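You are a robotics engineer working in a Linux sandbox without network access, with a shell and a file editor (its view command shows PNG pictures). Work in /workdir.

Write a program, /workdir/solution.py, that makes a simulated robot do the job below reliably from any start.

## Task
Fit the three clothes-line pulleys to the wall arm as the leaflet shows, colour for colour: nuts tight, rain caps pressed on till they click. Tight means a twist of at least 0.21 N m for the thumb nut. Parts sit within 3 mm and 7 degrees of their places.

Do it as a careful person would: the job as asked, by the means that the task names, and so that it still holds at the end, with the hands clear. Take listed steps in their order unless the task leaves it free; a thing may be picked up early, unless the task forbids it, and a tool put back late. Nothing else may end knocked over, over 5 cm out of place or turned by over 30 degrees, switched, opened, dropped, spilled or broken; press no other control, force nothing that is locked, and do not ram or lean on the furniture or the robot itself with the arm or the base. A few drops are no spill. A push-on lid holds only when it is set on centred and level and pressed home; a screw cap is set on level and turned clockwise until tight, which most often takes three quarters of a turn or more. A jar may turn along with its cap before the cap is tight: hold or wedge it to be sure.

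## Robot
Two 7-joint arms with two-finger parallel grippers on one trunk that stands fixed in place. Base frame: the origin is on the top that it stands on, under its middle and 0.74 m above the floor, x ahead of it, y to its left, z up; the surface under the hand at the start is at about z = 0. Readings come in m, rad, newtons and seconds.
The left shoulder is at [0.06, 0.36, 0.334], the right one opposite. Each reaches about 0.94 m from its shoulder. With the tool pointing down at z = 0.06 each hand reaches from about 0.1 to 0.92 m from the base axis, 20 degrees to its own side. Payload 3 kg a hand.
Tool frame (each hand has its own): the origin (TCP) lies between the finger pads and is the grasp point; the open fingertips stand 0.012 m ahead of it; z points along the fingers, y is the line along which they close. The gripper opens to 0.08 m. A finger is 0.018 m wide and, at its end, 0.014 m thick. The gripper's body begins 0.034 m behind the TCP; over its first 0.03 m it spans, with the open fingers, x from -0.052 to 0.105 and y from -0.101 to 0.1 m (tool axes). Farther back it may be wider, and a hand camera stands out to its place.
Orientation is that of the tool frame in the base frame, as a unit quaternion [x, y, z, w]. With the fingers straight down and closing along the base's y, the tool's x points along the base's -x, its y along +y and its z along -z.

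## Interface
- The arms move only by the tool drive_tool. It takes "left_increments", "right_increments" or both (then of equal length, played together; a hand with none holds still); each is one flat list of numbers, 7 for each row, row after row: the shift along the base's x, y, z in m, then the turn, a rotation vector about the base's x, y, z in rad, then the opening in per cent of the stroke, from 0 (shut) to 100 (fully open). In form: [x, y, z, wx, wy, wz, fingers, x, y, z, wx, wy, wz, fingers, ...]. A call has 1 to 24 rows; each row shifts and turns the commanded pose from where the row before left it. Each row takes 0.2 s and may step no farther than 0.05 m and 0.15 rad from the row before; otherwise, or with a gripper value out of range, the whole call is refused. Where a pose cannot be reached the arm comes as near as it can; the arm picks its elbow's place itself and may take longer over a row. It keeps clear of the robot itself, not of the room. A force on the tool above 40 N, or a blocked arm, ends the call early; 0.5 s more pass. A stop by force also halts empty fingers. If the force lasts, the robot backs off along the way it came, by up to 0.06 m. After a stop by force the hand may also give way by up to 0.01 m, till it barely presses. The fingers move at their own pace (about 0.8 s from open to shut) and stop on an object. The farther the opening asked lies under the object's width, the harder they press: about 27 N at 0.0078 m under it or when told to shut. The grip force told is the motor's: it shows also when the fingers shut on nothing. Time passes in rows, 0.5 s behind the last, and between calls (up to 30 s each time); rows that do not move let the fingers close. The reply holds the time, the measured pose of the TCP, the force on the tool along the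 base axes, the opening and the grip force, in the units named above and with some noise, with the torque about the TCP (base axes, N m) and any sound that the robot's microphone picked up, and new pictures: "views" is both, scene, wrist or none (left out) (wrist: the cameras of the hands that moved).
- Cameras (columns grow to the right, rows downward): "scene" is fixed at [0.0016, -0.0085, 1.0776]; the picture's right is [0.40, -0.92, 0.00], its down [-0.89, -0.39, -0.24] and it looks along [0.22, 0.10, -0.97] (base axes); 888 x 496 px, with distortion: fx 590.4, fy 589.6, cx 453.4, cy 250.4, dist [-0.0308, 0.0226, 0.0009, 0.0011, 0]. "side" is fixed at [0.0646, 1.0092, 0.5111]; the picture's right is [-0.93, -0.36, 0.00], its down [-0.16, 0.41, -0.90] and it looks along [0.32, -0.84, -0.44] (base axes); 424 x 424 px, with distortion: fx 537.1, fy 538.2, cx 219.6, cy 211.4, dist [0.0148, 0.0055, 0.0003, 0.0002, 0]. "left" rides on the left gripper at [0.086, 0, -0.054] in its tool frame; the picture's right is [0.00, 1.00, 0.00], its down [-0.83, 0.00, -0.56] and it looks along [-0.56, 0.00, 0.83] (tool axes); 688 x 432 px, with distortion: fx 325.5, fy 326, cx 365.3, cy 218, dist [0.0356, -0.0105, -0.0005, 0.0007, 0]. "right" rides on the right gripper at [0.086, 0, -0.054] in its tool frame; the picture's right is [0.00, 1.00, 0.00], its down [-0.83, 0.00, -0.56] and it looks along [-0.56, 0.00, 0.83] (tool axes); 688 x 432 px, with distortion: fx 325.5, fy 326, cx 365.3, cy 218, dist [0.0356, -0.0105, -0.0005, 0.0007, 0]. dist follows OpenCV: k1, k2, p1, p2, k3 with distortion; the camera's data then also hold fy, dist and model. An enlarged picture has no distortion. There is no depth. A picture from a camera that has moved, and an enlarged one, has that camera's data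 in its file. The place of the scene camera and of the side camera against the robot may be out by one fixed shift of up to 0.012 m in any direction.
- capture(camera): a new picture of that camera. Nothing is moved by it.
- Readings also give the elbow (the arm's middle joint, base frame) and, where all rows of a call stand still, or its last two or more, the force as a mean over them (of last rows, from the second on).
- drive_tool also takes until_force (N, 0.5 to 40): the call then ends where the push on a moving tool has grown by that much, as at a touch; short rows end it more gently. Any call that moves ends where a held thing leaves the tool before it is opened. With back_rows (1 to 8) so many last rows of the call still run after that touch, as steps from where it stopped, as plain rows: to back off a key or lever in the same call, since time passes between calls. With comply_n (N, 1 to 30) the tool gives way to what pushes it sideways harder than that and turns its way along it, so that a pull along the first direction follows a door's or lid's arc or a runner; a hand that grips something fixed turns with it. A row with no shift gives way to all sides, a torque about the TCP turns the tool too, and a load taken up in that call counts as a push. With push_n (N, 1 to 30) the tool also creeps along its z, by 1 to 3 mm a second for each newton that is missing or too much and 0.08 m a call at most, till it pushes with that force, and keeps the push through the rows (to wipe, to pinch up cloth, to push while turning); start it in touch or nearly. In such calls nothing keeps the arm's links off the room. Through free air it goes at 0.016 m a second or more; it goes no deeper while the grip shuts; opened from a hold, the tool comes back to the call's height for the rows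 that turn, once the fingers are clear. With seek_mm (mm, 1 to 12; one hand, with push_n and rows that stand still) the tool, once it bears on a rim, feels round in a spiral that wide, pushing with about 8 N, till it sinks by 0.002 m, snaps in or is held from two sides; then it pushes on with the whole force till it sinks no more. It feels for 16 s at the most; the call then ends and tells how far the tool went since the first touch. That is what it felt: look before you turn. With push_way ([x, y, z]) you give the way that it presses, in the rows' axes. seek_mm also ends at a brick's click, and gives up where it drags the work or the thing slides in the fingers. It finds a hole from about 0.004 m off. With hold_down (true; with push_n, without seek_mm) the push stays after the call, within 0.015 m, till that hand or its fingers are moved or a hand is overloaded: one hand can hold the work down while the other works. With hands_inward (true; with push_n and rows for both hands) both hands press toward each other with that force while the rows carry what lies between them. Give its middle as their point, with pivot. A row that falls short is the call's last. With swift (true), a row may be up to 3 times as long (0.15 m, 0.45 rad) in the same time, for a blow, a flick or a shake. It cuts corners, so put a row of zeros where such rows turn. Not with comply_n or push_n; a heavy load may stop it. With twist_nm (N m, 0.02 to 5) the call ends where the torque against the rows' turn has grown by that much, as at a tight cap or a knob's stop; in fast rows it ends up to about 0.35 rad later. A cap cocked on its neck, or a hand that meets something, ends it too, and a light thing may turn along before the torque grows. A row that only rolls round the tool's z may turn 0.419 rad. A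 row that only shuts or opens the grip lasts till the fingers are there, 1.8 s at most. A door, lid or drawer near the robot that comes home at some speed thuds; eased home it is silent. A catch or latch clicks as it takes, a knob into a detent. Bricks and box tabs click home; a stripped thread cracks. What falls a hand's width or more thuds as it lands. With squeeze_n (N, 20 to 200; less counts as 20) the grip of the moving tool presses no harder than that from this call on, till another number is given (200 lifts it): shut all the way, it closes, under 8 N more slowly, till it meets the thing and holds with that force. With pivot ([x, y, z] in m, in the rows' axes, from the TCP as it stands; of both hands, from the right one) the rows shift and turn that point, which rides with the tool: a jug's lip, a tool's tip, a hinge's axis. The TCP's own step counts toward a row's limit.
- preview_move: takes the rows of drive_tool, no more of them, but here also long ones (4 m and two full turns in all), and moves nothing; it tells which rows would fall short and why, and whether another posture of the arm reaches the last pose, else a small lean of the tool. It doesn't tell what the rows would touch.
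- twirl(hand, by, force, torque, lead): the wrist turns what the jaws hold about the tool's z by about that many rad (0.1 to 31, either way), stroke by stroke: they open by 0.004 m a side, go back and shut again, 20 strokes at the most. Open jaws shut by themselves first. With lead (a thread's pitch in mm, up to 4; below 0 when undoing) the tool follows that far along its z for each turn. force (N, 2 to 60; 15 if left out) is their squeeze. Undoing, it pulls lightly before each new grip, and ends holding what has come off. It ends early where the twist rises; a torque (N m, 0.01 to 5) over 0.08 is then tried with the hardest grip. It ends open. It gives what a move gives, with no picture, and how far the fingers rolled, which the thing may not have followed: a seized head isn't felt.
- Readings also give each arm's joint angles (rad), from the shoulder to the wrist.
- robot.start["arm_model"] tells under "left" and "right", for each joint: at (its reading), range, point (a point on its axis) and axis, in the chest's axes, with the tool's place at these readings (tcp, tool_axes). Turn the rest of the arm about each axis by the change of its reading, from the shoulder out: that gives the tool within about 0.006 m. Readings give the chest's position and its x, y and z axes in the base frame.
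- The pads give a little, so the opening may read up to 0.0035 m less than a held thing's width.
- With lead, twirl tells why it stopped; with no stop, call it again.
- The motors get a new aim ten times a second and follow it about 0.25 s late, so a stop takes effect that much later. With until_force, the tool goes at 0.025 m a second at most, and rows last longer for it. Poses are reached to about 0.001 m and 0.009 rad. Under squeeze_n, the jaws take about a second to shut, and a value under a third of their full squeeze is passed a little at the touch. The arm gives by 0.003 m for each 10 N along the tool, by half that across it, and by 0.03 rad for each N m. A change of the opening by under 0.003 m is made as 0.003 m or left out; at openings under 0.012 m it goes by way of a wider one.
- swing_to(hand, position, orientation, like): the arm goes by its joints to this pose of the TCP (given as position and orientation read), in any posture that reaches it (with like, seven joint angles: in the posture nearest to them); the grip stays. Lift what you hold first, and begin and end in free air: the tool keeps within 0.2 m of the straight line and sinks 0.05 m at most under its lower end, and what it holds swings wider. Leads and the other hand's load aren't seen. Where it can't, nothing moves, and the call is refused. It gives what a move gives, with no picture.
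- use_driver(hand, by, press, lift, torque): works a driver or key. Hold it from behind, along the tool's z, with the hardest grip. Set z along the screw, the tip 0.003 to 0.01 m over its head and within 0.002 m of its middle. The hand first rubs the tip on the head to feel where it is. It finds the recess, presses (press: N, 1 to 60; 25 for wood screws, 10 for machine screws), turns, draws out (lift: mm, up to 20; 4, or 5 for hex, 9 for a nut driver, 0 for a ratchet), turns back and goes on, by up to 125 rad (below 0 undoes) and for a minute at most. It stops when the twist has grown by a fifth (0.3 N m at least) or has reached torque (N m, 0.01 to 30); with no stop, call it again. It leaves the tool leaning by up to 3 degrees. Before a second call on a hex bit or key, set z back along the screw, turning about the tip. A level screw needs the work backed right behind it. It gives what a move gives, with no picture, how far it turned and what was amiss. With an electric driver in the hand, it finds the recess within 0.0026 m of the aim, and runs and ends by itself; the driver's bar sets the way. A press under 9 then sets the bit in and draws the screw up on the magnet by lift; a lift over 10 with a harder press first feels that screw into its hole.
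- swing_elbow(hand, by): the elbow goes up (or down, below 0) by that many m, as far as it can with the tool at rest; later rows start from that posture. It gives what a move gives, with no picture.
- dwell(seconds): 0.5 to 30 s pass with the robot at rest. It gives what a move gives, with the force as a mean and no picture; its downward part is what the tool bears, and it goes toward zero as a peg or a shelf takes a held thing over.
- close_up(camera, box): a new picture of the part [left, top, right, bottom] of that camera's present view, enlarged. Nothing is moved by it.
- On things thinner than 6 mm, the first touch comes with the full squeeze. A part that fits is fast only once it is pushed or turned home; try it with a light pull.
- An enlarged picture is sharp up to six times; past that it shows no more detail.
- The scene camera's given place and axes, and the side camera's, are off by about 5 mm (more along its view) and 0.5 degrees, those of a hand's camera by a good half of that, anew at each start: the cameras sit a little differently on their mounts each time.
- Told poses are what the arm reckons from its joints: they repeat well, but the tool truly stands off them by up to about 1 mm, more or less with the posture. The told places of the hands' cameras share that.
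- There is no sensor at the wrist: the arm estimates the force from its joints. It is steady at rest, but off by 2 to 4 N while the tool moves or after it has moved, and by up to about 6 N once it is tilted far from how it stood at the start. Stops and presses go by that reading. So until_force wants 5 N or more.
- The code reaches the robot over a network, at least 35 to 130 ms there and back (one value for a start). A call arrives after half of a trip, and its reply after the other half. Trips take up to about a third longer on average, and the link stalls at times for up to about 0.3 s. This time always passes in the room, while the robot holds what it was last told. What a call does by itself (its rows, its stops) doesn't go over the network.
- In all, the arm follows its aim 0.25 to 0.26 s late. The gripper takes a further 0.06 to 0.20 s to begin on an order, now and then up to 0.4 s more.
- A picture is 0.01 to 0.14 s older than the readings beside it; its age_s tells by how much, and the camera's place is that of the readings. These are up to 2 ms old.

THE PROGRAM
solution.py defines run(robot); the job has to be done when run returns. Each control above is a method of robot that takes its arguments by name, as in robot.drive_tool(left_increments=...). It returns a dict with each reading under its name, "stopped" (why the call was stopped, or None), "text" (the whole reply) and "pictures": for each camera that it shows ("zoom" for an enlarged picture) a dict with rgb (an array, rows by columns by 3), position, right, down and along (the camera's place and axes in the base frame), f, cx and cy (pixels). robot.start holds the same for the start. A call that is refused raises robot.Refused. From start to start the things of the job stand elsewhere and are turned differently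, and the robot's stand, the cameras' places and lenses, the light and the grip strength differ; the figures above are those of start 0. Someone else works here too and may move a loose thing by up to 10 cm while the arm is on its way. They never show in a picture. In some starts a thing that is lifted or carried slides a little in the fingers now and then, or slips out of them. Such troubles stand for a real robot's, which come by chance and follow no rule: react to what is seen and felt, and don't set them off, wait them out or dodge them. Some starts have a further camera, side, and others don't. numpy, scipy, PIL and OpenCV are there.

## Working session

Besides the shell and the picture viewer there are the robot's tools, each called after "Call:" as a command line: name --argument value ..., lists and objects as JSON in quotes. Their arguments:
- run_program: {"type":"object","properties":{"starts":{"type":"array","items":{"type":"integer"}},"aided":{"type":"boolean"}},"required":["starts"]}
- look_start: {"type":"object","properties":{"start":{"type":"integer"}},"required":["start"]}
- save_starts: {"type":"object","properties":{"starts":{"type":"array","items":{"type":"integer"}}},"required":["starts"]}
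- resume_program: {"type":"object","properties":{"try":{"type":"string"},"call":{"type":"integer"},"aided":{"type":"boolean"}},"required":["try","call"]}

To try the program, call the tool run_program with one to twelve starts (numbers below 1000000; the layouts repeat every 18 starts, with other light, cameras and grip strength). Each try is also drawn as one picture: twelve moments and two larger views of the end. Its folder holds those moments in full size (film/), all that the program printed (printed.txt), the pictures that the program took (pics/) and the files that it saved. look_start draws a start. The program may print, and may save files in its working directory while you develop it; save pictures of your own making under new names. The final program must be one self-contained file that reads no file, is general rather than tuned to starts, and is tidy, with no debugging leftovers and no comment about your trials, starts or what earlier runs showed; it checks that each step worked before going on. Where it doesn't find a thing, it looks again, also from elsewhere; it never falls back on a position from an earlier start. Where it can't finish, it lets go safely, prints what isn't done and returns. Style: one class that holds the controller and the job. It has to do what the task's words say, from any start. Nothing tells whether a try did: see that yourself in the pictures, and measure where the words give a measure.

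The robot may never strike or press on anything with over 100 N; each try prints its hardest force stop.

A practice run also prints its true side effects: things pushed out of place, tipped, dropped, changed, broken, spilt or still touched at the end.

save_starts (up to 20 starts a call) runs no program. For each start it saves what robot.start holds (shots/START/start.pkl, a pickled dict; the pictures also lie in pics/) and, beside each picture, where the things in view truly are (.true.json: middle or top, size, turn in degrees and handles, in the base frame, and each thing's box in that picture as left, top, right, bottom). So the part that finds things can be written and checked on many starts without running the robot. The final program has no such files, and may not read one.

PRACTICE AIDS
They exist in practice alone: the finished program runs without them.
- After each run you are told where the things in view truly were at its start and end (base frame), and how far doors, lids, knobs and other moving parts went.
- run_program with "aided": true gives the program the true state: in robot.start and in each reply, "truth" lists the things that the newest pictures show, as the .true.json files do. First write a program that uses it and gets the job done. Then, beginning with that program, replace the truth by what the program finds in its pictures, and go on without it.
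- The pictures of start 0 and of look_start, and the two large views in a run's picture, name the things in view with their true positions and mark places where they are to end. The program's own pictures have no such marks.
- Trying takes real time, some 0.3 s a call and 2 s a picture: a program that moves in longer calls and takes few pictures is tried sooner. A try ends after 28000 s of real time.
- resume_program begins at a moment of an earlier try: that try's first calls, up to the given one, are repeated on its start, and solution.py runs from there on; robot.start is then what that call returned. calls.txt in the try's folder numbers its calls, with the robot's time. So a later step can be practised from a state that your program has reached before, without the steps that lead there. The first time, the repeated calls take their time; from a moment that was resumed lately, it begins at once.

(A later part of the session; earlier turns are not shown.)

```bash
cd /workdir; ls; ls dev dev/x; wc -l src/*; cat dev/build.sh
```

```text
dev
pics
runs
shots
solution.py
src
start0
dev:
aim.py
ba3.pkl
build.sh
cal13.pkl
e10.py
e11.py
e12.py
e13.py
e14.py
e8.py
e9.py
fing.pkl
head.py
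hook.py
ik.py
ins.py
kin.py
lay.py
layouts.txt
m.png
m.py
m3.pkl
m_a.png
m_b.png
m_c.png
m_left_0.png
m_left_1.png
m_left_2.png
m_right_0.png
m_right_1.png
m_right_2.png
m_scene_0.png
m_scene_1.png
m_scene_2.png
mont.py
mont2.py
pk.py
plan2.py
plan3.py
plan_all.py
plan_test.py
puts.py
rp.py
sp.py
src_027
src_033
src_036
src_041
src_047
src_049
stops.py
sumry.sh
t1.py
t10.py
t11.py
t12.py
t13.py
t14.py
t15.py
t16.py
t17.py
t2.py
t3.py
t4.py
t5.py
t6.py
t7.py
t8.py
t9.py
v2.py
vis.py
x
y.py

dev/x:
err.py
exp.py
facet.py
facet2.py
lu.py
lu2.py
lu3.py
lu4.py
lu5.py
ly.py
ly2.py
ly3.py
mc.py
nut1.py
nut2.py
nut3.py
nut4.py
pl.py
press1.py
tilt2.pkl
tilt2.py
tilt_chk.py
  392 src/a_core.py
  125 src/b_models.py
  127 src/c_arms.py
  751 src/d_job.py
 1395 total
#!/bin/bash
# usage: build.sh [final | experiment.py]
cd /workdir
cat src/a_core.py src/b_models.py src/c_arms.py src/d_job.py > solution.py
if [ "$1" != final ]; then cat dev/hook.py $1 >> solution.py; fi
python3 -c "import solution" && wc -l solution.py
```

```bash
cd /workdir; cat src/c_arms.py
```

```text
# ---------------------------------------------------------------- the arms

SIDE = {"left": 1, "right": -1}
SHOULDER = {hand: np.array([0.06, 0.36 * side, 0.334]) for hand, side in SIDE.items()}
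JOINT_LOW = np.array([-1.728, 0.105, -1.5, -0.576, -3.648])  # joints 2, 4, 5, 6 and 7
JOINT_HIGH = np.array([1.728, 3.037, 1.5, 3.124, 2.077])
WRIST_FLIP = -0.2  # joint 6; beyond it the wrist may turn over
PAD, FINGERTIP = 3.5 * MM * UP, 12 * MM * UP  # in the tool's frame
CAMERA = frame((0.086, 0, -0.054), spin(1, -0.5984) @ spin(2, np.pi / 2))
HAND = make_shape(boxes=[((-20, -103, -62), (20, 103, -34)), ((-31, -106, -125), (31, 103, -62)),
                         ((-54, -18, -85), (-20, 18, -45)), ((20, -7, -100), (82, 7, -65)),
                         ((78, -22, -85), (102, 22, -48)), ((102, -22, -80), (111, 22, -58)),
                         ((-48, -90, -265), (48, 90, -108))])
HAND_CORNERS = np.array([corner for box in HAND.boxes for corner in itertools.product(*box.T)])
POST_PLACES = [(60, 360, 65), (60, -360, 65), (0, 0, 40)]  # x, y and radius of the arms' feet and the camera's mast
POSTS = make_shape(boxes=[((x - r, y - r, -10), (x + r, y + r, 400)) for x, y, r in POST_PLACES])
TRUNK = np.vstack([skin(make_shape(walls=[(0, r, 0, 400)]), 0.02) + (x * MM, y * MM, 0) for x, y, r in POST_PLACES])
OPEN = 0.08
CLEAR_HEIGHT = 0.115  # the fingers and what they hold pass over all things of the job
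LEANS = np.radians([0, 10, 20, 30, 35, 40, 45, 50, -15, -30])


def hand_pose(position, yaw, lean):
    """The fingers point down and close along a level line. At yaw 0 that is the base's y and the
    camera is toward -x; a lean above 0 points the fingers toward the camera's side."""
    return frame(position, spin(2, yaw) @ spin(1, lean) @ np.diag([-1.0, 1, -1]))


def pose_at(point, tool_point, yaw, lean):
    """The hand's pose that has a point of the tool at a point of the room."""
    return hand_pose(point, yaw, lean) @ frame(-np.asarray(tool_point))


def raised(pose, z=CLEAR_HEIGHT):
    return shifted(pose, UP * max(0, z - pose[2, 3]))


def grips(kind, rest):
    """The ways to take hold of a part, as (cost, the hand's pose over its place, the width between the fingers).
    An upset part is taken so that it can be stood upright; failing that, just to get it to a better place."""
    def grip(point, yaw, lean, higher=0.0):
        lowest = 8.5 * MM * np.cos(lean) + 9 * MM * abs(np.sin(lean)) + 1.5 * MM
        return pose_at((*point[:2], max(point[2], lowest) + higher), PAD, yaw, lean)

    pad, middle = carry(rest.pose, [kind.grip * UP, kind.height / 2 * UP])
    if not rest.upset:
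        return [(1.2 * abs(lean), grip(pad, -np.pi / 2, lean), kind.width) for lean in LEANS]
    ways = []
    for side, lean in itertools.product((-1, 1), LEANS):
        swing = 0.87 - lean if side > 0 else 0.7 + lean  # how far the hand can then turn it up
        ways += [(37 - 20 * swing + 300 * higher, grip(pad, side * np.pi / 2, lean, higher), kind.width) for higher in (0, 5 * MM, 0.01)]
        if kind is not GUARD:
            ways.append((30 + abs(lean), grip(middle, (1 + side) * np.pi / 2, lean), kind.height))
    top = carry(rest.pose, kind.skin)[:, 2].max()
    return sorted((way for way in ways if carry(way[1], PAD)[2] < top), key=lambda way: way[0])


def to_polar(hand, pose):
    """Bearing and distance from the shoulder, height, yaw against the bearing, and lean."""
    x, y, _ = pose[:3, 3] - SHOULDER[hand]
    bearing, yaw = np.arctan2(y, x), np.arctan2(-pose[0, 1], pose[1, 1])
    along = spin(2, -yaw) @ pose[:3, 2]
    middle = -0.8 * SIDE[hand]
    return np.array([bearing, np.hypot(x, y), pose[2, 3], wrap(yaw - bearing - middle) + middle,
                     np.arctan2(-along[0], -along[2])])


def from_polar(hand, polar):
    bearing, radius, z, yaw, lean = polar
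    x, y = SHOULDER[hand][:2] + radius * np.array([np.cos(bearing), np.sin(bearing)])
    return hand_pose((x, y, z), yaw + bearing, lean)


def polar_path(hand, start, goal):
    """Poses on a way that swings round the shoulder and never winds the wrist past its limits."""
    a, b = to_polar(hand, start), to_polar(hand, goal)
    d = b - a
    count = int(max(np.linalg.norm([d[0] * max(a[1], b[1]), d[1], d[2]]) / 0.035, np.hypot(d[0] + d[3], d[4]) / 0.12)) + 1
    return [from_polar(hand, a + t * d) for t in np.arange(1, count + 1) / count]


def clearance(pose, gap, cloud):
    """The least distance of the hand and its fingers from the table and from a cloud of points."""
    lowest = carry(pose, HAND_CORNERS)[:, 2].min()
    away = np.linalg.norm(cloud - pose[:3, 3], axis=1)
    body, fingers = (carry(invert(pose), cloud[near]) for near in ((away < 0.34) & (cloud[:, 2] > lowest - 0.03), away < 0.09))
    return min(lowest - TRAY_FLOOR - 2 * MM, distance(HAND, body).min(initial=0.03) - MM,
               distance(finger_shapes(gap)[1], fingers).min(initial=0.03))


def strain(hand, pose, gap, cloud):
    """How awkward it is to come down to a pose; inf where it can't be done."""
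    room = min(joint_room(hand, pose), joint_room(hand, raised(pose)))
    if room < 0.045:
        return np.inf
    free = clearance(pose, gap, cloud)
    if free < 0.5 * MM:
        return np.inf
    return 0.04 / (room - 0.03) + 2.5 * MM / free + 0.06 * to_polar(hand, pose)[3] ** 2


def easiest(hand, poses, gap, cloud):
    return min(((strain(hand, pose, gap, cloud), pose) for pose in poses), key=lambda option: option[0])


def joint_room(hand, pose):
    """How far (rad) the joints stay from their limits at a pose, in the best posture with the elbow up."""
    mirror = np.diag([1.0, -SIDE[hand], 1])
    q7 = np.linspace(JOINT_LOW[4], JOINT_HIGH[4], 160)
    link6 = mirror @ pose[:3, :3] @ mirror @ spin(2, -q7)
    back = SHOULDER["right"] - mirror @ pose[:3, 3] + link6 @ (-0.088, 0, 0.207)
    upper, fore = np.hypot(0.0825, 0.316), np.hypot(0.0825, 0.384)
    cosine = ((back ** 2).sum(1) - upper ** 2 - fore ** 2) / (2 * upper * fore)
    q4 = np.arccos(np.clip(cosine, -1, 1)) + np.arctan2(0.0825, 0.316) + np.arctan2(0.0825, 0.384)
    a = spin(1, -q4) @ (-0.0825, 0, -0.316) + (0.0825, 0, -0.384)
    b = np.einsum("nji,nj->ni", link6, back)
    q5 = np.arcsin(np.clip(-b[:, 1] / a[:, 0], -1, 1))
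    q6 = wrap(np.arctan2(a[:, 0] * np.cos(q5), a[:, 2]) - np.arctan2(b[:, 0], b[:, 2]) - 1.3) + 1.3
    link3 = link6 @ spin(1, -q6) @ spin(2, -q5) @ spin(1, -q4)
    joints = np.c_[np.arccos(np.clip(link3[:, 2, 2], -1, 1)), q4, q5, q6, q7]
    room = np.minimum(np.minimum(joints - JOINT_LOW, JOINT_HIGH - joints).min(1), 4 * (0.97 - cosine))
    elbow_up = (np.abs(link3[:, 2, 1]) < 0.45) & ((link3[:, :, 1] * np.cross(back, UP)).sum(1) > 0)
    usable = elbow_up & (np.abs(b[:, 1]) < np.abs(a[:, 0]))
    highest = np.where(usable, np.abs(link3[:, 2, 1]), 1).argmin()
    return min(np.where(usable, room, -1).max(), q6[highest] - WRIST_FLIP)
```

```bash
cd /workdir; sed -n 1,380p src/d_job.py
```

```text
# ---------------------------------------------------------------- the job

TIGHT = 0.3  # N m; the leaflet's 0.21 and the play of the reading
PRESS = 30  # N
OUTLOOKS = {"left": [(0.32, 0.33), (0.32, 0.12), (0.32, 0.52)], "right": [(0.32, -0.17), (0.32, -0.33), (0.32, 0.0)]}


class Mishap(Exception):
    """Something went wrong that another attempt may put right."""


class Stuck(Exception):
    """The job can't be finished."""


def turns(period):
    return [flat(0, 0, 0, yaw) for yaw in np.arange(0, 2 * np.pi - 0.01, period)]


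class PulleyFitter:
    def __init__(self, robot):
        self.robot = robot
        self.readings, self.tool = {}, {}
        self.note(robot.start)
        self.aim = dict(self.tool)
        self.lens = {hand: make_view(robot.start["pictures"][hand]) for hand in SIDE}
        self.mount = {hand: np.eye(4) for hand in SIDE}
        self.opening = {hand: OPEN for hand in SIDE}
        self.working = "right"  # the other hand keeps out of its way
        self.clicked = False
        self.arm = self.leaflet = self.colours = None
        self.trays, self.loose = [], []
        self.stacks = [[], [], []]  # for each stud, the kinds of the parts that are home on it
        self.carried = None  # the part in the working hand
        self.begun = None  # the stud that may have a part on it that isn't home yet
        self.unclear = []  # places that have to be looked at again
        self.mistakes = []  # (rest, place) where a closer look showed no such part

    # ------------------------------------------------------------ moving

    def note(self, reply):
        self.readings.update(reply)
        for hand in SIDE:
            if hand + "_position" in reply:
                self.tool[hand] = frame(reply[hand + "_position"], Rotation.from_quat(reply[hand + "_orientation"]).as_matrix())

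    def gap(self, hand):
        return self.readings[hand + "_finger_gap"]

    def force(self, hand):
        return np.array(self.readings[hand + "_contact_force"])

    def rows(self, hand, poses):
        """Increments, in the robot's four decimals, that lead through the poses, and where they end."""
        aim, rows = self.aim[hand], []
        for pose in poses:
            step = np.round([*(pose[:3, 3] - aim[:3, 3]), *rotvec(pose[:3, :3] @ aim[:3, :3].T)], 4)
            aim = frame(aim[:3, 3] + step[:3], turned(step[3:]) @ aim[:3, :3])
            rows += [*step.tolist(), 100 * self.opening[hand] / OPEN]
        return {hand + "_increments": rows}, aim

    def drive(self, hand, poses, rest=1, **options):
        """Takes the tool through the poses. Gives the reason if it didn't get there."""
        poses = poses + (poses[-1:] or [self.aim[hand]]) * rest
        for first in range(0, len(poses), 24):
            rows, aim = self.rows(hand, poses[first:first + 24])
            reply = self.robot.drive_tool(**rows, **options)
            self.note(reply)
            self.clicked |= "snap" in reply["text"]
            give = 2 * MM + 0.4 * MM * np.linalg.norm(self.force(hand))
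            astray = apart(aim, self.tool[hand], give, 0.04)
            self.aim[hand] = self.tool[hand] if reply["stopped"] or astray else aim
            if reply["stopped"]:
                return reply["stopped"]
            if apart(aim, self.tool[hand], give + 8 * MM, 0.1) or (astray and first + 24 < len(poses)):
                return "the %s arm fell short" % hand
        return None

    def move(self, hand, poses):
        stopped = self.drive(hand, poses)
        if stopped:
            raise Mishap(stopped)

    def move_to(self, hand, goal):
        self.move(hand, straight(self.aim[hand], goal, 0.025))

    def feel_down(self, hand, goal, force, step=2 * MM):
        """Goes straight to the goal, but stops at a touch. Tells whether it did."""
        return self.drive(hand, straight(self.aim[hand], goal, step), until_force=force) is not None

    def push(self, hand, goal, force, twist=0.0, centre=np.zeros(3)):
        """Pushes on toward the goal, if need be with a twist to and fro about an upright line.
        Tells whether it came to push with that force."""
        start = self.aim[hand]
        twists = itertools.cycle(twist * np.array([0.5, 1, 0.5, 0, -0.5, -1, -0.5, 0]))
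        poses = [about(centre, spin(2, angle)) @ shifted(start, share * (goal - start)[:3, 3])
                 for share, angle in zip(np.linspace(0, 1, 25)[1:], twists)]
        return self.drive(hand, poses, rest=0, until_force=force) is not None

    def lift(self, hand, z=CLEAR_HEIGHT):
        self.drive(hand, straight(self.aim[hand], raised(self.aim[hand], z), 0.02))

    def set_fingers(self, hand, opening, **options):
        self.opening[hand] = min(opening, OPEN)
        self.drive(hand, [], rest=2, **options)

    def route(self, hand, goal):
        """The lowest way to the goal that is clear of things and within the joints' range."""
        start, cloud, options = self.aim[hand], self.cloud(), []
        for z in CLEAR_HEIGHT + np.array([0, 0.04, 0.08, 0.13, 0.2]):
            a, b = raised(start, z), raised(goal, z)
            across = polar_path(hand, a, b)
            margin = min(min(clearance(pose, OPEN, cloud), 0.2 * joint_room(hand, pose)) for pose in across)
            up, down = (straight(p, q, 0.025) if abs(p[2, 3] - q[2, 3]) > MM else [] for p, q in ((start, a), (b, goal)))
            options.append((margin, up + across + down))
            if margin > 0.012:
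                break
        return max(options, key=lambda option: option[0])[1]

    def take_turn(self, hand):
        if self.working != hand:
            self.park(self.working)
            self.working = hand

    def travel(self, hand, goal):
        self.take_turn(hand)
        self.move(hand, self.route(hand, goal))

    def park(self, hand):
        self.move(hand, self.route(hand, from_polar(hand, (0.5 * SIDE[hand], 0.39, 0.33, 0, 0.25))))

    def untwist(self, hand):
        """Swings the arm back into its usual posture if its wrist has turned over."""
        if abs(self.readings[hand + "_joint angles"][4]) > 1.55:
            self.lift(hand, 0.2)
            pose = from_polar(hand, (to_polar(hand, self.tool[hand])[0], 0.42, 0.25, 0, 0.25))
            self.note(self.robot.swing_to(hand=hand, position=pose[:3, 3].tolist(), like=list(self.robot.start[hand + "_joint angles"]),
                                          orientation=Rotation.from_matrix(pose[:3, :3]).as_quat().tolist()))
            self.aim[hand] = self.tool[hand]

    def reaches(self, hand, pose):
        """Asks the robot whether it can come down to a pose."""
        poses = self.route(hand, raised(pose)) + [pose]
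        rows, _ = self.rows(hand, poses[::-(len(poses) // 24 + 1)][::-1])
        return "fall short" not in self.robot.preview_move(**rows)["text"]

    # ------------------------------------------------------------ what stands on the table

    def fitted(self):
        return [(kind.shape, x * MM, kind.seat) for x, stack in zip(STUDS, self.stacks) for kind in stack]

    def assembly(self):
        return join([(WALL_ARM, 0, 0)] + self.fitted())

    def on_stud(self, stud, z, arm=None):
        return (self.arm if arm is None else arm) @ flat(STUDS[stud] * MM, 0, z)

    def cloud(self):
        """Points on everything that the hands must keep off."""
        points = [TRUNK] + [carry(part.pose, part.kind.skin) for part in self.loose] + [carry(tray, TRAY_SKIN) for tray in self.trays]
        if self.leaflet is not None:
            points.append(carry(self.leaflet, SHEET_SKIN))
        if self.arm is not None:
            points.append(carry(self.arm, WALL_ARM_SKIN))
            points += [carry(self.on_stud(stud, kind.seat), kind.skin) for stud, stack in enumerate(self.stacks) for kind in stack]
        return np.vstack(points)

    def floor_at(self, point):
        inside = (np.all(np.abs(carry(invert(tray), point)[:2]) < TRAY_HALF) for tray in self.trays)
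        return TRAY_FLOOR if any(inside) else 0.0

    # ------------------------------------------------------------ looking

    def look(self, hand, points=None):
        """A picture from the hand's camera; with points, an enlarged one that holds them."""
        if points is None:
            picture = self.robot.capture(camera=hand)["pictures"][hand]
        else:
            whole = self.lens[hand]
            whole.pose = self.tool[hand] @ CAMERA @ self.mount[hand]
            pixels, size = project(whole, points), np.array(whole.rgb.shape[1::-1])
            half = size / 2 * np.clip(((np.ptp(pixels, axis=0) + 20) / size).max(), 0.17, 0.99)
            middle = np.clip((pixels.min(0) + pixels.max(0)) / 2, half, size - half)
            box = [int(edge) for edge in (*(middle - half), *(middle + half))]
            picture = self.robot.close_up(camera=hand, box=box)["pictures"]["zoom"]
        view = make_view(picture)
        self.tool[hand] = frame(self.tool[hand][:3, 3], (view.pose @ invert(CAMERA))[:3, :3])  # its axes are the finer reading
        view.pose = self.tool[hand] @ CAMERA @ self.mount[hand]
        view.screens = [(finger_shapes(self.gap(hand))[1], self.tool[hand])]
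        return view

    def go_overhead(self, hand, x, y):
        """Holds the camera high over a place, looking down."""
        poses = [pose_at((x, y, 0.395), CAMERA[:3, 3], 0, lean) for lean in np.radians([34, 42, 50])]
        self.travel(hand, next((pose for pose in poses if joint_room(hand, pose) > 0.1), poses[-1]))

    def go_over_stud(self, hand, stud):
        above = self.on_stud(stud, 0.12)
        poses = [hand_pose(above[:3, 3], yaw_of(above) + turn, lean) for turn in (np.pi / 2, -np.pi / 2) for lean in (0.17, 0.45)]
        self.travel(hand, easiest(hand, poses, OPEN, self.cloud())[1])

    def spot_tray(self, view):
        poses = [flat(*view.pose[:2, 3]) @ turn for turn in turns(np.radians(3))[:60]]
        pose, share = locate(TRAY, poses, [view], (0.15, 0.24, 0), 4 * MM, ROOM_FREEDOM, keep=6)
        if share < 0.45:
            return None
        self.trays = [tray for tray in self.trays if np.linalg.norm(tray[:2, 3] - pose[:2, 3]) > 0.18] + [levelled(pose)]
        return self.trays[-1]

    def find_arm(self, hand):
        """Looks for the wall arm from above, till it is seen from straight over it."""
        for place in [(0.32, 0.12) if self.arm is None else self.arm[:2, 3], *OUTLOOKS[hand]]:
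            for _ in range(3):
                self.go_overhead(hand, *place)
                poses = [flat(*place) @ turn for turn in turns(np.radians(2.5))]
                pose, share = locate(self.assembly(), poses, [self.look(hand)], (0.2, 0.27, 0), 4 * MM, ROOM_FREEDOM, keep=6)
                if share < 0.42:
                    break
                if np.linalg.norm(pose[:2, 3] - place) < 0.06:
                    self.arm = levelled(pose)
                    return
                place = pose[:2, 3]
        raise Stuck("the wall arm is not to be seen")

    def read_leaflet(self, hand):
        for aside in (0, 0.06, -0.06, 0.15, -0.15):
            y = (self.arm if self.leaflet is None else self.leaflet)[1, 3] + aside
            self.travel(hand, hand_pose((0.45, y, 0.32), 0, np.radians(-5)))
            poses = [flat(0.52, y, 0, yaw) for yaw in np.radians(np.arange(-24, 25, 1.5))]
            pose, share = locate(LEAFLET, poses, [self.look(hand)], (0.14, 0.25, 0), 4 * MM, ROOM_FREEDOM, keep=6)
            if share > 0.6:
                self.leaflet = levelled(pose)
                self.colours = read_plan(self.look(hand, carry(pose, PLAN_PANEL[::20, ::20].reshape(-1, 3))), pose)
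                if self.colours:
                    return
        raise Stuck("the leaflet can't be read")

    def calibrate(self, hand):
        """Finds how the camera really sits on the hand, from the fingers and the level wall arm."""
        edges, body = finger_shapes(OPEN)
        for stud in (1, 2, 0):
            self.go_over_stud(hand, stud)
            fingers = [carry(self.tool[hand], edges.points[edges.points[:, 1] * side > 0]) for side in SIDE.values()]
            beam = carry(self.on_stud(stud, 0), [(x, 0, z) for x in (-0.075, 0.075) for z in (BEAM_TOP, STUD_TOP)])
            views = [self.look(hand, points) for points in (None, *fingers, beam)]
            tool, screens = self.tool[hand], views[0].screens
            for view in views:
                view.screens = []

            def remount(correction):
                for view in views:
                    view.pose = correction @ view.pose

            seen, finger_share = locate(edges, [tool], views, [0.012] * 3, 0.8 * MM, [4 * MM] * 3 + [0.008] * 3)
            remount(tool @ invert(seen))
            arms = [self.arm @ flat(0, 0, 0, yaw) for yaw in (0, -0.015, 0.015)]
            arm, arm_share = locate(self.assembly(), arms, views, (0.012, 0.012, 3 * MM), 1.5 * MM, [3 * MM] * 3 + [0.01] * 3, screens)
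            if min(finger_share, arm_share) < 0.45:
                self.find_arm(hand)
                continue
            level = turned(np.cross(arm[:3, 2], UP))
            remount(frame(tool[:3, 3] - level @ tool[:3, 3], level))
            seen, _ = fit(edges, tool, views, [MM] * 3 + [1e-5, 1e-5, 0.005], (0.6 * MM, 0.4 * MM, 0.3 * MM))
            remount(tool @ invert(seen))
            self.mount[hand] = invert(tool @ CAMERA) @ views[0].pose
            for view in views:
                view.screens = screens
            return self.measure_arm(views[::3])
        raise Stuck("the %s camera can't make out the wall arm" % hand)

    def measure_arm(self, views, others=()):
        """Where the wall arm is seen in close views: first with all that is on it, then by its own edges."""
        arms = [self.arm @ flat(0, 0, -MM, yaw) for yaw in (0, -0.02, 0.02, -0.045, 0.045)]
        arm, share = locate(self.assembly(), arms, views, (8 * MM, 8 * MM, 0), 1.2 * MM, LEVEL_FREEDOM, others)
        if share < 0.45:
            raise Mishap("the wall arm is not where it was")
        screens = [*others, *((shape, arm @ flat(x, 0, z)) for shape, x, z in self.fitted())]
        arm, _ = fit(WALL_ARM, arm, views, [0.7 * MM, 0.7 * MM, 0.3 * MM, 1e-4, 1e-4, 0.005], (0.7 * MM, 0.4 * MM, 0.3 * MM), screens)
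        self.arm = levelled(arm)
        return arm

    def spot_parts(self, view, middle, half):
        """Forgets the loose parts in an area and gives those that the view shows there, each with its rank.
        Parts of the kind that is needed next are also looked for lying."""
        def inside(pose, margin):
            return np.all(np.abs(pose[:2, 3] - middle) < np.array(half) - margin)

        self.loose = [part for part in self.loose if not (inside(part.pose, 0.035) and in_sight(view, part.pose[None, :3, 3])[0])]
        seen = []
        for size, kind in enumerate((PULLEY, GUARD, NUT, BUSH, CAP)):
            for rest in kind.rests if kind is self.next_kind() else kind.rests[:1]:
                poses = [flat(*middle, 2 * MM, yaw) @ rest.pose for yaw in rest.yaws]
                for pose, share in candidates(rest.shape, poses, [view], (*half, 0), 1.5 * MM, rest.freedom, keep=10):
                    place = pose @ invert(rest.pose)
                    share -= 0.1 * rest.upset + 0.15 * sum(rest is taken and not apart(place, at, 8 * MM, 1) for taken, at in self.mistakes)
                    if share > 0.38 and inside(place, 0.015) and abs(place[2, 3] - 2 * MM) < 9 * MM:
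                        place = levelled(place, self.floor_at(place[:3, 3]))
                        part = Bag(kind=kind, rest=rest, place=place, pose=place @ rest.pose, doubtful=share < 0.48,
                                   colour=colour_of(view, kind, pose))
                        seen.append(((part.doubtful, size, -share), part))
        return seen

    def add_part(self, new):
        """Notes a loose part, unless its place is taken."""
        taken = [(part.kind.shape, part.pose) for part in self.loose] + [(self.assembly(), self.arm), (POSTS, np.eye(4))]
        points = carry(new.pose, new.kind.skin)
        if (all(distance(shape, carry(invert(pose), points)).min() > -MM for shape, pose in taken)
                and all(np.linalg.norm(new.place[:2, 3] - part.place[:2, 3]) > 0.014 for part in self.loose)):
            self.loose.append(new)

    def scan(self, hand, x, y):
        """Looks for the loose parts round a place."""
        self.opening[hand] = OPEN
        self.go_overhead(hand, x, y)
        half, seen = (0.115, 0.17), []
        for middle in np.array([(x - 0.075, y), (x + 0.075, y)]):
            corners = [(*(middle + np.multiply(half, signs)), 0.0) for signs in itertools.product((-0.9, 0.9), repeat=2)]
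            seen += self.spot_parts(self.look(hand, corners), middle, half)
        for _, part in sorted(seen, key=lambda ranked: ranked[0]):
            self.add_part(part)

    def survey(self):
        for hand in SIDE:
            self.lift(hand, 0.34)
        self.find_arm("left")
        self.read_leaflet("left")
        for hand in SIDE:
            self.calibrate(hand)
            for x, y in OUTLOOKS[hand]:
                self.go_overhead(hand, x, y)
                tray = self.spot_tray(self.look(hand))
                if tray is not None:
                    self.scan(hand, *tray[:2, 3])
                    break

    # ------------------------------------------------------------ taking a part

    def hands_for(self, pose):
        return sorted(SIDE, key=lambda hand: np.linalg.norm(pose[:2, 3] - SHOULDER[hand][:2]))

    def plan_put(self, hand, kind, stud, held, cloud):
        poses = [self.on_stud(stud, kind.lowered) @ turn @ invert(held) for turn in turns(kind.period)]
        return easiest(hand, poses, min(OPEN, kind.width + 0.008), cloud)

    def plans(self, part, stud):
        """The better ways to take a part, and an upright one on to a stud."""
        kind, rest, cloud, plans = part.kind, part.rest, self.cloud(), []
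        for rank, hand in enumerate(self.hands_for(part.pose)):
            for cost, grasp, width in grips(kind, rest):
                cost += 3 * rank + 4 * part.doubtful
                if sum(plan.cost < cost + 0.3 for plan in plans) >= 3:
                    continue
                held = invert(grasp) @ rest.pose
                poses = [part.place @ turn @ grasp for turn in turns(2 * np.pi if rest.on_side else kind.period)]
                pick_cost, grasp = easiest(hand, poses, min(OPEN, width + 0.012), cloud)
                cost += pick_cost
                if cost < np.inf and not rest.upset:
                    cost += self.plan_put(hand, kind, stud, held, cloud)[0]
                if cost < np.inf:
                    plans.append(Bag(cost=cost, hand=hand, part=part, stud=stud, grasp=grasp, held=held, width=width))
        return plans

    def choose(self, kind, parts, studs):
        """The easiest way to bring one of the parts of this kind to one of the studs."""
        options = []
        for part in parts:
            fitting = [stud for stud in studs if part.colour in (None, self.colours[stud])]
            if part.kind is kind and fitting:
                options += self.plans(part, fitting[0])
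        for plan in sorted(options, key=lambda plan: plan.cost):
            self.take_turn(plan.hand)
            if self.reaches(plan.hand, plan.grasp):
                return plan
        return None

    def pick(self, plan):
        hand, part, kind, rest = plan.hand, plan.part, plan.part.kind, plan.part.rest
        self.opening[hand] = min(OPEN, plan.width + 0.012)
```

```bash
cd /workdir; sed -n 381,760p src/d_job.py
```

```text
        self.travel(hand, shifted(plan.grasp, 0.04 * UP))
        expected = plan.grasp @ plan.held @ invert(rest.pose)
        view = self.look(hand, np.vstack([carry(part.pose, kind.skin) + shift for shift in lattice((0.012, 0.012, 0), 0.012)]))
        poses = [expected @ flat(0, 0, -MM, yaw) @ rest.pose for yaw in (0, -0.1, 0.1, -0.2, 0.2)[:len(rest.yaws)]]
        pose, share = locate(rest.shape, poses, [view], (0.012, 0.012, 0), MM, rest.freedom, [(self.assembly(), self.arm)])
        self.loose = [other for other in self.loose if other is not part]
        if share < 0.4 or colour_of(view, kind, pose) != part.colour:
            self.mistakes.append((rest, part.place))
            raise Mishap("the %s is not where it was" % kind.name)
        self.grip(plan, levelled(pose @ invert(rest.pose), expected[2, 3]) @ rest.pose @ invert(plan.held), plan.held)

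    def grip(self, plan, grasp, held):
        hand, kind = plan.hand, plan.part.kind
        self.move_to(hand, shifted(grasp, 0.025 * UP))
        if self.feel_down(hand, grasp, 8, step=4 * MM):
            if self.tool[hand][2, 3] > grasp[2, 3] + 3 * MM:
                raise Mishap("the fingers met something on their way to the %s" % kind.name)
            self.move_to(hand, shifted(self.tool[hand], MM * UP))
        self.set_fingers(hand, 0, squeeze_n=30)
        self.check_hold(hand, kind, plan.width)
        self.carried = Bag(kind=kind, held=held)

    def check_hold(self, hand, kind, width=None):
        if self.gap(hand) < 0.01:
            self.carried = None
        if not -3.5 * MM < self.gap(hand) - (width or kind.width) < 2 * MM:
            raise Mishap("the %s is not between the fingers" % kind.name)

    def let_go(self, hand):
        """Takes the load off the hand, opens it a little and draws it up."""
        push = self.force(hand)[2]
        if push > 5:
            self.drive(hand, [shifted(self.aim[hand], push * 0.3 * MM * UP)])
        if self.opening[hand] == 0:
            self.set_fingers(hand, self.gap(hand) + 0.01)
        self.carried = None
        self.lift(hand)

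    def trouble_after(self, kind, pose):
        """How awkward it would be to turn a part upright that is let go in a pose."""
        rest = min(kind.rests, key=lambda rest: abs(tilt_of(rest.pose) - tilt_of(pose)))
        if not rest.upset:
            return 0.0
        x, y, _ = carry(pose, kind.height / 2 * UP)
        place = flat(x, y, self.floor_at((x, y, 0)), np.arctan2(pose[0, 2], -pose[1, 2]) if rest.on_side else yaw_of(pose))
        part = Bag(kind=kind, rest=rest, place=place, pose=place @ rest.pose, doubtful=False)
        return min((plan.cost for plan in self.plans(part, None)), default=50.0)

    def set_down(self, hand):
        """Stands the carried part on a free place, as upright as the hand can hold it."""
        kind, held, cloud = self.carried.kind, self.carried.held, self.cloud()
        spots = lattice((0.11, 0.4), 0.02) + (0.33, self.arm[1, 3])
        free = cKDTree(cloud[:, :2]).query(spots)[0] - np.hypot(*kind.skin[:, :2].T).max()
        awkward = 0.02 / np.clip(free, 1e-6, 0.1) + 2 * np.abs(np.linalg.norm(spots - SHOULDER[hand][:2], axis=1) - 0.45)
        spots = [spots[i] for i in np.argsort(awkward)[:60:4] if free[i] > 0.01]
        leans = np.radians(np.arange(-40, 51, 5))
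        for lean in sorted(leans, key=lambda lean: tilt_of(hand_pose((0, 0, 0), 0, lean) @ held) + 0.3 * abs(lean)):
            low = carry(hand_pose((0, 0, 0), 0, lean) @ held, kind.skin)[:, 2].min()
            poses = [hand_pose((*spot, self.floor_at((*spot, 0)) - low), yaw, lean) for spot in spots for yaw in np.arange(12) * np.pi / 6]
            costs = np.array([strain(hand, pose, min(OPEN, self.gap(hand) + 0.011), cloud) for pose in poses])
            easy = [i for i in np.argsort(costs)[:40] if costs[i] < 4]
            for i in sorted(easy, key=lambda i: costs[i] + self.trouble_after(kind, poses[i] @ held))[:2]:
                if self.reaches(hand, poses[i]):
                    self.unclear.append(poses[i][:2, 3])
                    self.travel(hand, shifted(poses[i], 0.025 * UP))
                    self.feel_down(hand, shifted(poses[i], -6 * MM * UP), 6)
                    return self.let_go(hand)
        raise Stuck("there is no place to set the %s down" % kind.name)

    # ------------------------------------------------------------ putting it on

    def measure_held(self, view, hand, kind, held):
        """The part's pose in the hand: it may have slid or swung between the pads."""
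        swings = [about(PAD, spin(1, angle)) for angle in np.radians(np.arange(-48, 49, 4))]
        rolls = [flat(0, 0, 0, yaw) for yaw in ((0, -0.17, 0.17) if kind is NUT else (0,))]
        freedom = [MM, 3 * MM, 3 * MM, 0.05, 0.01, 0.1 if kind is NUT else 0.02]

        def look_for(tried, half):
            poses = [self.tool[hand] @ swing @ held @ roll for swing in tried for roll in rolls]
            return locate(kind.shape, poses, [view], [half] * 3, MM, freedom)

        pose, share = look_for([np.eye(4)], 2 * MM)
        if share < 0.55:
            swung, swung_share = look_for(swings, 0.01)
            if swung_share > share + 0.15:
                pose, share = swung, swung_share
        if share < 0.3:
            raise Mishap("the %s can't be made out in the fingers" % kind.name)
        return invert(self.tool[hand]) @ pose

    def put_pose(self, hand, stud):
        cost, pose = self.plan_put(hand, self.carried.kind, stud, self.carried.held, self.cloud())
        if cost == np.inf:
            raise Mishap("the %s sits too crooked in the fingers" % self.carried.kind.name)
        return pose

    def line_up(self, hand, stud):
        """Holds the carried part just over the stud, by sight. Gives the hand's pose that would
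        have its foot on the table."""
        part, kind, hover = self.carried, self.carried.kind, STUD_TOP + 0.018
        self.travel(hand, shifted(self.put_pose(hand, stud), (hover - kind.lowered) * UP))
        for _ in range(6):
            self.check_hold(hand, kind)
            ends = [(x, y, BEAM_TOP) for x in (-0.04, 0.04) for y in (-0.02, 0.02)]
            close = self.look(hand, np.vstack([carry(self.tool[hand] @ part.held, kind.skin), carry(self.on_stud(stud, 0), ends)]))
            part.held = self.measure_held(close, hand, kind, part.held)
            pose = self.tool[hand] @ part.held
            if tilt_of(pose) > 0.12:
                self.travel(hand, shifted(self.put_pose(hand, stud), (hover - kind.lowered) * UP))
                continue
            place = self.on_stud(stud, 0, self.measure_arm([self.look(hand), close], [(kind.shape, pose)]))
            turn = wrap(yaw_of(place) - yaw_of(pose), np.pi) if kind is GUARD else 0
            base = frame(place[:3, 3], spin(2, turn) @ turned(np.cross(pose[:3, 2], UP)) @ pose[:3, :3]) @ invert(part.held)
            if not apart(self.tool[hand], shifted(base, hover * UP), 3 * MM, 0.04):
                return base
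            self.move_to(hand, shifted(base, hover * UP))
        raise Mishap("the %s won't line up with its stud" % kind.name)

    def thread_on(self, hand, kind, base):
        """Takes the carried part down its stud, feeling for the way where it catches. Tells whether it is on."""
        def foot():
            return self.tool[hand][2, 3] - base[2, 3]

        def down_to(height):
            return shifted(self.aim[hand], (base[2, 3] + height - self.aim[hand][2, 3]) * UP)

        entry = STUD_TOP - kind.mouth
        self.move_to(hand, shifted(base, (STUD_TOP + 3 * MM) * UP))
        if kind is GUARD and self.feel_down(hand, down_to(entry + 3 * MM), 9, step=4 * MM):
            return False
        if self.feel_down(hand, down_to(entry - 5 * MM), 7, step=MM) and foot() > entry - 4 * MM:
            self.drive(hand, [], rest=2, push_n=8, seek_mm=3, push_way=[0, 0, -1])
            self.check_hold(hand, kind)
            if foot() > entry - 4 * MM:
                return False
        if kind is CAP and not self.clicked:
            self.feel_down(hand, down_to(kind.seat - 0.008), 28, step=MM)
        elif foot() > kind.lowered + MM:
            self.feel_down(hand, down_to(kind.lowered - 1.5 * MM), 9, step=2.5 * MM)
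        if kind is GUARD and foot() > kind.seat + 2.5 * MM:
            self.push(hand, down_to(kind.seat - 1.5 * MM), 12, 0.05, (base @ self.carried.held)[:3, 3])
        self.check_hold(hand, kind)
        return kind is not GUARD or foot() < kind.seat + 2.5 * MM

    def put(self, hand, stud):
        for nudge in (0, -1, 1, -2, 2):
            base = self.line_up(hand, stud)
            if self.thread_on(hand, self.carried.kind, shifted(base, nudge * MM * unit(base[:3, 0] * (1, 1, 0)))):
                return self.let_go(hand)
        raise Mishap("the %s won't go onto its stud" % self.carried.kind.name)

    def see_on_stud(self, hand, kind, stud):
        """The pose of a part on a stud, from the table under that stud; None if it isn't on it."""
        self.set_fingers(hand, OPEN)
        ends = [(x, y, z) for x in (-0.04, 0.04) for y in (-0.03, 0.03) for z in (BEAM_TOP, STUD_TOP + 0.015)]
        close = self.look(hand, carry(self.on_stud(stud, 0), ends))
        arm = self.measure_arm([self.look(hand), close], [(kind.shape, self.on_stud(stud, kind.lowered))])
        span = (STUD_TOP - kind.mouth - kind.seat) / 2
        hole = (kind.mouth + kind.height) / 2 * UP
        cocked = [np.eye(4)] + [about(hole, turned(way @ (0.22, 0, 0))) for way in spin(2, np.pi / 4 * np.array([0, 4, 1, 2, 3, 5, 6, 7]))]
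        for tilts, play in ((cocked[:3], 0.05) if kind is GUARD else (cocked[:1], 0.01), (cocked, 0.1)):
            poses = [self.on_stud(stud, kind.seat + span, arm) @ flat(0, 0, 0, yaw) @ tilt for yaw in kind.rests[0].yaws for tilt in tilts]
            pose, share = locate(kind.shape, poses, [close], (MM, MM, span + 2 * MM), 0.8 * MM,
                                 [MM, MM, 3 * MM, play, play, 0.1], [(self.assembly(), arm)])
            pose = invert(self.on_stud(stud, 0, arm)) @ pose
            if share > 0.4 and np.linalg.norm(carry(pose, hole)[:2]) < 4 * MM:
                return pose
        return None

    # ------------------------------------------------------------ making it fast

    def upright_hand(self, stud):
        """The hand for work that wants the fingers straight down over a stud."""
        def room(hand):
            bearing, radius = to_polar(hand, self.on_stud(stud, 0))[:2]
            return joint_room(hand, from_polar(hand, (bearing, radius, CLEAR_HEIGHT, -0.8 * SIDE[hand], 0)))
        return self.working if room(self.working) > 0.15 else max(SIDE, key=room)

    def press(self, kind, stud, foot):
        """Presses a part down with the flat fingertips, beside the stud. Tells whether it did so with full force."""
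        hand = self.upright_hand(stud)
        gap = 0.0 if kind is CAP else 0.009 if kind is BUSH else 0.024
        top = self.on_stud(stud, kind.seat + kind.height)[:3, 3]
        cloud = self.cloud()
        cloud = cloud[np.linalg.norm(cloud[:, :2] - top[:2], axis=1) > 0.03]
        poses = [pose_at(top, FINGERTIP, yaw, 0) for yaw in np.radians(np.arange(0, 360, 15))]
        home = easiest(hand, poses, gap, cloud)[1]
        self.opening[hand] = gap
        self.travel(hand, raised(home))
        rise = foot - kind.seat
        self.feel_down(hand, shifted(home, (rise + 2 * MM) * UP), 15, step=4 * MM)
        if kind is not CAP and rise > 2 * MM:  # a twist frees it where it jams; the last push is a straight one
            self.push(hand, shifted(home, min(-4 * MM, rise - 0.011) * UP), PRESS, 0.25, top)
            self.drive(hand, [shifted(self.tool[hand], MM * UP)])
        firm = self.push(hand, shifted(home, -0.018 * UP), PRESS)
        self.lift(hand)
        return firm

    def put_again(self, kind, stud, pose):
        """Takes a part that sits badly off its stud and puts it on anew."""
        place = self.on_stud(stud, pose[2, 3]) @ flat(0, 0, 0, yaw_of(pose))
        part = Bag(kind=kind, rest=kind.rests[0], place=place, pose=place, doubtful=False, colour=None)
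        plan = self.choose(kind, [part], [stud])
        if plan is None:
            raise Stuck("the %s sits badly and can't be reached" % kind.name)
        self.opening[plan.hand] = OPEN
        self.travel(plan.hand, shifted(plan.grasp, 0.04 * UP))
        self.grip(plan, plan.grasp, invert(plan.grasp) @ self.on_stud(stud, 0) @ pose)
        self.feel_down(plan.hand, raised(self.aim[plan.hand]), 15, step=4 * MM)
        self.put(plan.hand, stud)

    def twist_held(self, hand):
        """Turns a nut slowly on by one flat. Gives the twist that it withstood, or 0 if it went along."""
        torques, gaps = [], []
        for _ in range(14):
            self.drive(hand, [self.aim[hand] @ flat(0, 0, 0, 0.045)], rest=0)
            torques.append(self.readings[hand + "_wrist_torque"][2])
            gaps.append(self.gap(hand))
        return np.ptp(torques) if np.ptp(gaps) > 0.3 * MM else 0.0

    def screw_down(self, stud, foot):
        """Turns a nut clockwise, stroke by stroke. Tells whether it got tight."""
        hand, loose = self.upright_hand(stud), NUT.width + 0.012
        bearing, radius = to_polar(hand, self.on_stud(stud, 0))[:2]

        def at(yaw, to_go):
            return from_polar(hand, (bearing, radius, NUT.seat + 0.0165 + max(0, to_go) * PITCH / (2 * np.pi), yaw, 0))

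        def roll(start, end, step, to_go, lead):
            yaws = np.linspace(start, end, int(abs(end - start) / step) + 2)
            self.move(hand, [at(yaw, to_go + lead * (yaw - start)) for yaw in yaws])

        cloud = self.cloud()
        yaws = np.arange(-2.6, 2.61, 0.1) - 0.8 * SIDE[hand]
        usable = np.array([joint_room(hand, at(yaw, 0)) > 0.12 and clearance(at(yaw, 0), loose, cloud) > 2 * MM for yaw in yaws])
        yaws = max(np.split(yaws[usable], np.flatnonzero(np.diff(np.flatnonzero(usable)) > 1) + 1), key=len)
        if len(yaws) < 10:
            raise Stuck("there is no room to turn the thumb nut")
        first, stroke = yaws[-1], yaws[-1] - yaws[0]
        to_go, tight = (foot - NUT.seat) / PITCH * 2 * np.pi, False
        self.opening[hand] = loose
        self.travel(hand, raised(at(first, to_go)))
        self.feel_down(hand, at(first, to_go), 8, step=4 * MM)
        while not tight and to_go > -9:
            self.set_fingers(hand, 0, squeeze_n=30)
            self.check_hold(hand, NUT)
            turn = min(stroke - 0.7, max(to_go + 1.5, 2.5)) if to_go < stroke else stroke
            roll(first, first - turn, 0.26, to_go, 1)
            to_go -= turn
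            tight = to_go < 0 and self.twist_held(hand) > TIGHT
            self.set_fingers(hand, loose)
            if not tight:
                roll(to_polar(hand, self.aim[hand])[3], first, 0.38, to_go, 0)
        self.lift(hand)
        return tight

    def make_fast(self, kind, stud):
        """Gets a part that was let go on a stud all the way home. Tells whether it is on the stud."""
        tight, firm_presses = False, 0
        for _ in range(6):
            pose = self.see_on_stud(self.working, kind, stud)
            if pose is None:
                return False
            foot = carry(pose, kind.skin)[:, 2].max() - kind.height
            fast = {NUT: tight, CAP: self.clicked or firm_presses > 1, GUARD: abs(wrap(yaw_of(pose), np.pi)) < 0.05}
            if fast.get(kind, True) and foot < kind.seat + kind.slack + MM * firm_presses:
                self.stacks[stud].append(kind)
                return True
            if kind is NUT:
                tight = self.screw_down(stud, foot)
            elif kind is GUARD:
                self.put_again(kind, stud, pose)
            else:
                firm_presses = min(2, firm_presses + self.press(kind, stud, foot))
        raise Stuck("the %s won't go home" % kind.name)

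    # ------------------------------------------------------------ the steps

    def withdraw(self):
        """Gets the working hand clear, without dropping what it carries."""
        if self.carried and self.gap(self.working) > 0.01:
            self.lift(self.working)
        else:
            self.let_go(self.working)
        self.untwist(self.working)

    def next_kind(self):
        return next((kind for kind in STEPS if any(kind not in stack for stack in self.stacks)), None)

    def put_right(self):
        """Deals with what an attempt that went wrong has left."""
        if self.begun is not None:
            self.find_arm(self.working)
        if self.carried:
            self.set_down(self.working)
            if self.begun is not None and self.stacks[self.begun][-1:] == [GUARD]:
                self.stacks[self.begun].pop()  # it may have left its slots, so it is checked again
            else:
                self.begun = None
        if self.begun is not None:
            self.go_over_stud(self.working, self.begun)
            if not self.make_fast(STEPS[len(self.stacks[self.begun])], self.begun):
                self.unclear.append(self.on_stud(self.begun, 0)[:2, 3])
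            self.begun = None
        while self.unclear:
            x, y = self.unclear.pop()
            self.scan(self.hands_for(flat(x, y))[0], x, y)

    def search_for(self, kind, studs):
        for hand in sorted(SIDE, key=lambda hand: hand != self.working):
            for x, y in OUTLOOKS[hand]:
                self.scan(hand, x, y)
                plan = self.choose(kind, self.loose, studs)
                if plan:
                    return plan
        raise Stuck("no %s can be found and reached" % kind.name)

    def fit_parts(self, count):
        """Goes on, in the leaflet's order, till so many parts are home."""
        for _ in range(7):
            self.put_right()
            if sum(map(len, self.stacks)) >= count:
                return
            kind = self.next_kind()
            studs = [stud for stud, stack in enumerate(self.stacks) if kind not in stack]
            plan = self.choose(kind, self.loose, studs) or self.search_for(kind, studs)
            self.unclear = [plan.part.place[:2, 3]]
            self.pick(plan)
            if plan.part.rest.upset:
                self.unclear = []
                continue
            self.begun, self.clicked = plan.stud, False
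            self.put(plan.hand, plan.stud)
            if self.make_fast(kind, plan.stud):
                self.begun, self.unclear = None, []
        raise Stuck("too many attempts with one part")

    def persist(self, action, *arguments):
        for _ in range(10):
            try:
                return action(*arguments)
            except (Mishap, self.robot.Refused) as mishap:
                print("Trying again:", mishap)
                self.withdraw()
        raise Stuck("too many mishaps")

    def leave(self):
        """Ends with empty hands, clear of the work."""
        self.withdraw()
        if self.carried:
            self.set_down(self.working)
        self.park(self.working)

    def run(self):
        try:
            self.persist(self.survey)
            for done in range(len(STUDS) * len(STEPS)):
                self.persist(self.fit_parts, done + 1)
            print("All three pulleys are fitted.")
        except (Stuck, self.robot.Refused) as reason:
            print("Not finished:", reason)
            for stud, stack in enumerate(self.stacks):
                print("Stud %d still lacks:" % (stud + 1), ", ".join(kind.name for kind in STEPS[len(stack):]) or "nothing")
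        try:
            self.persist(self.leave)
        except (Stuck, self.robot.Refused) as reason:
            print("The hand could not be cleared:", reason)


def run(robot):
    PulleyFitter(robot).run()
```

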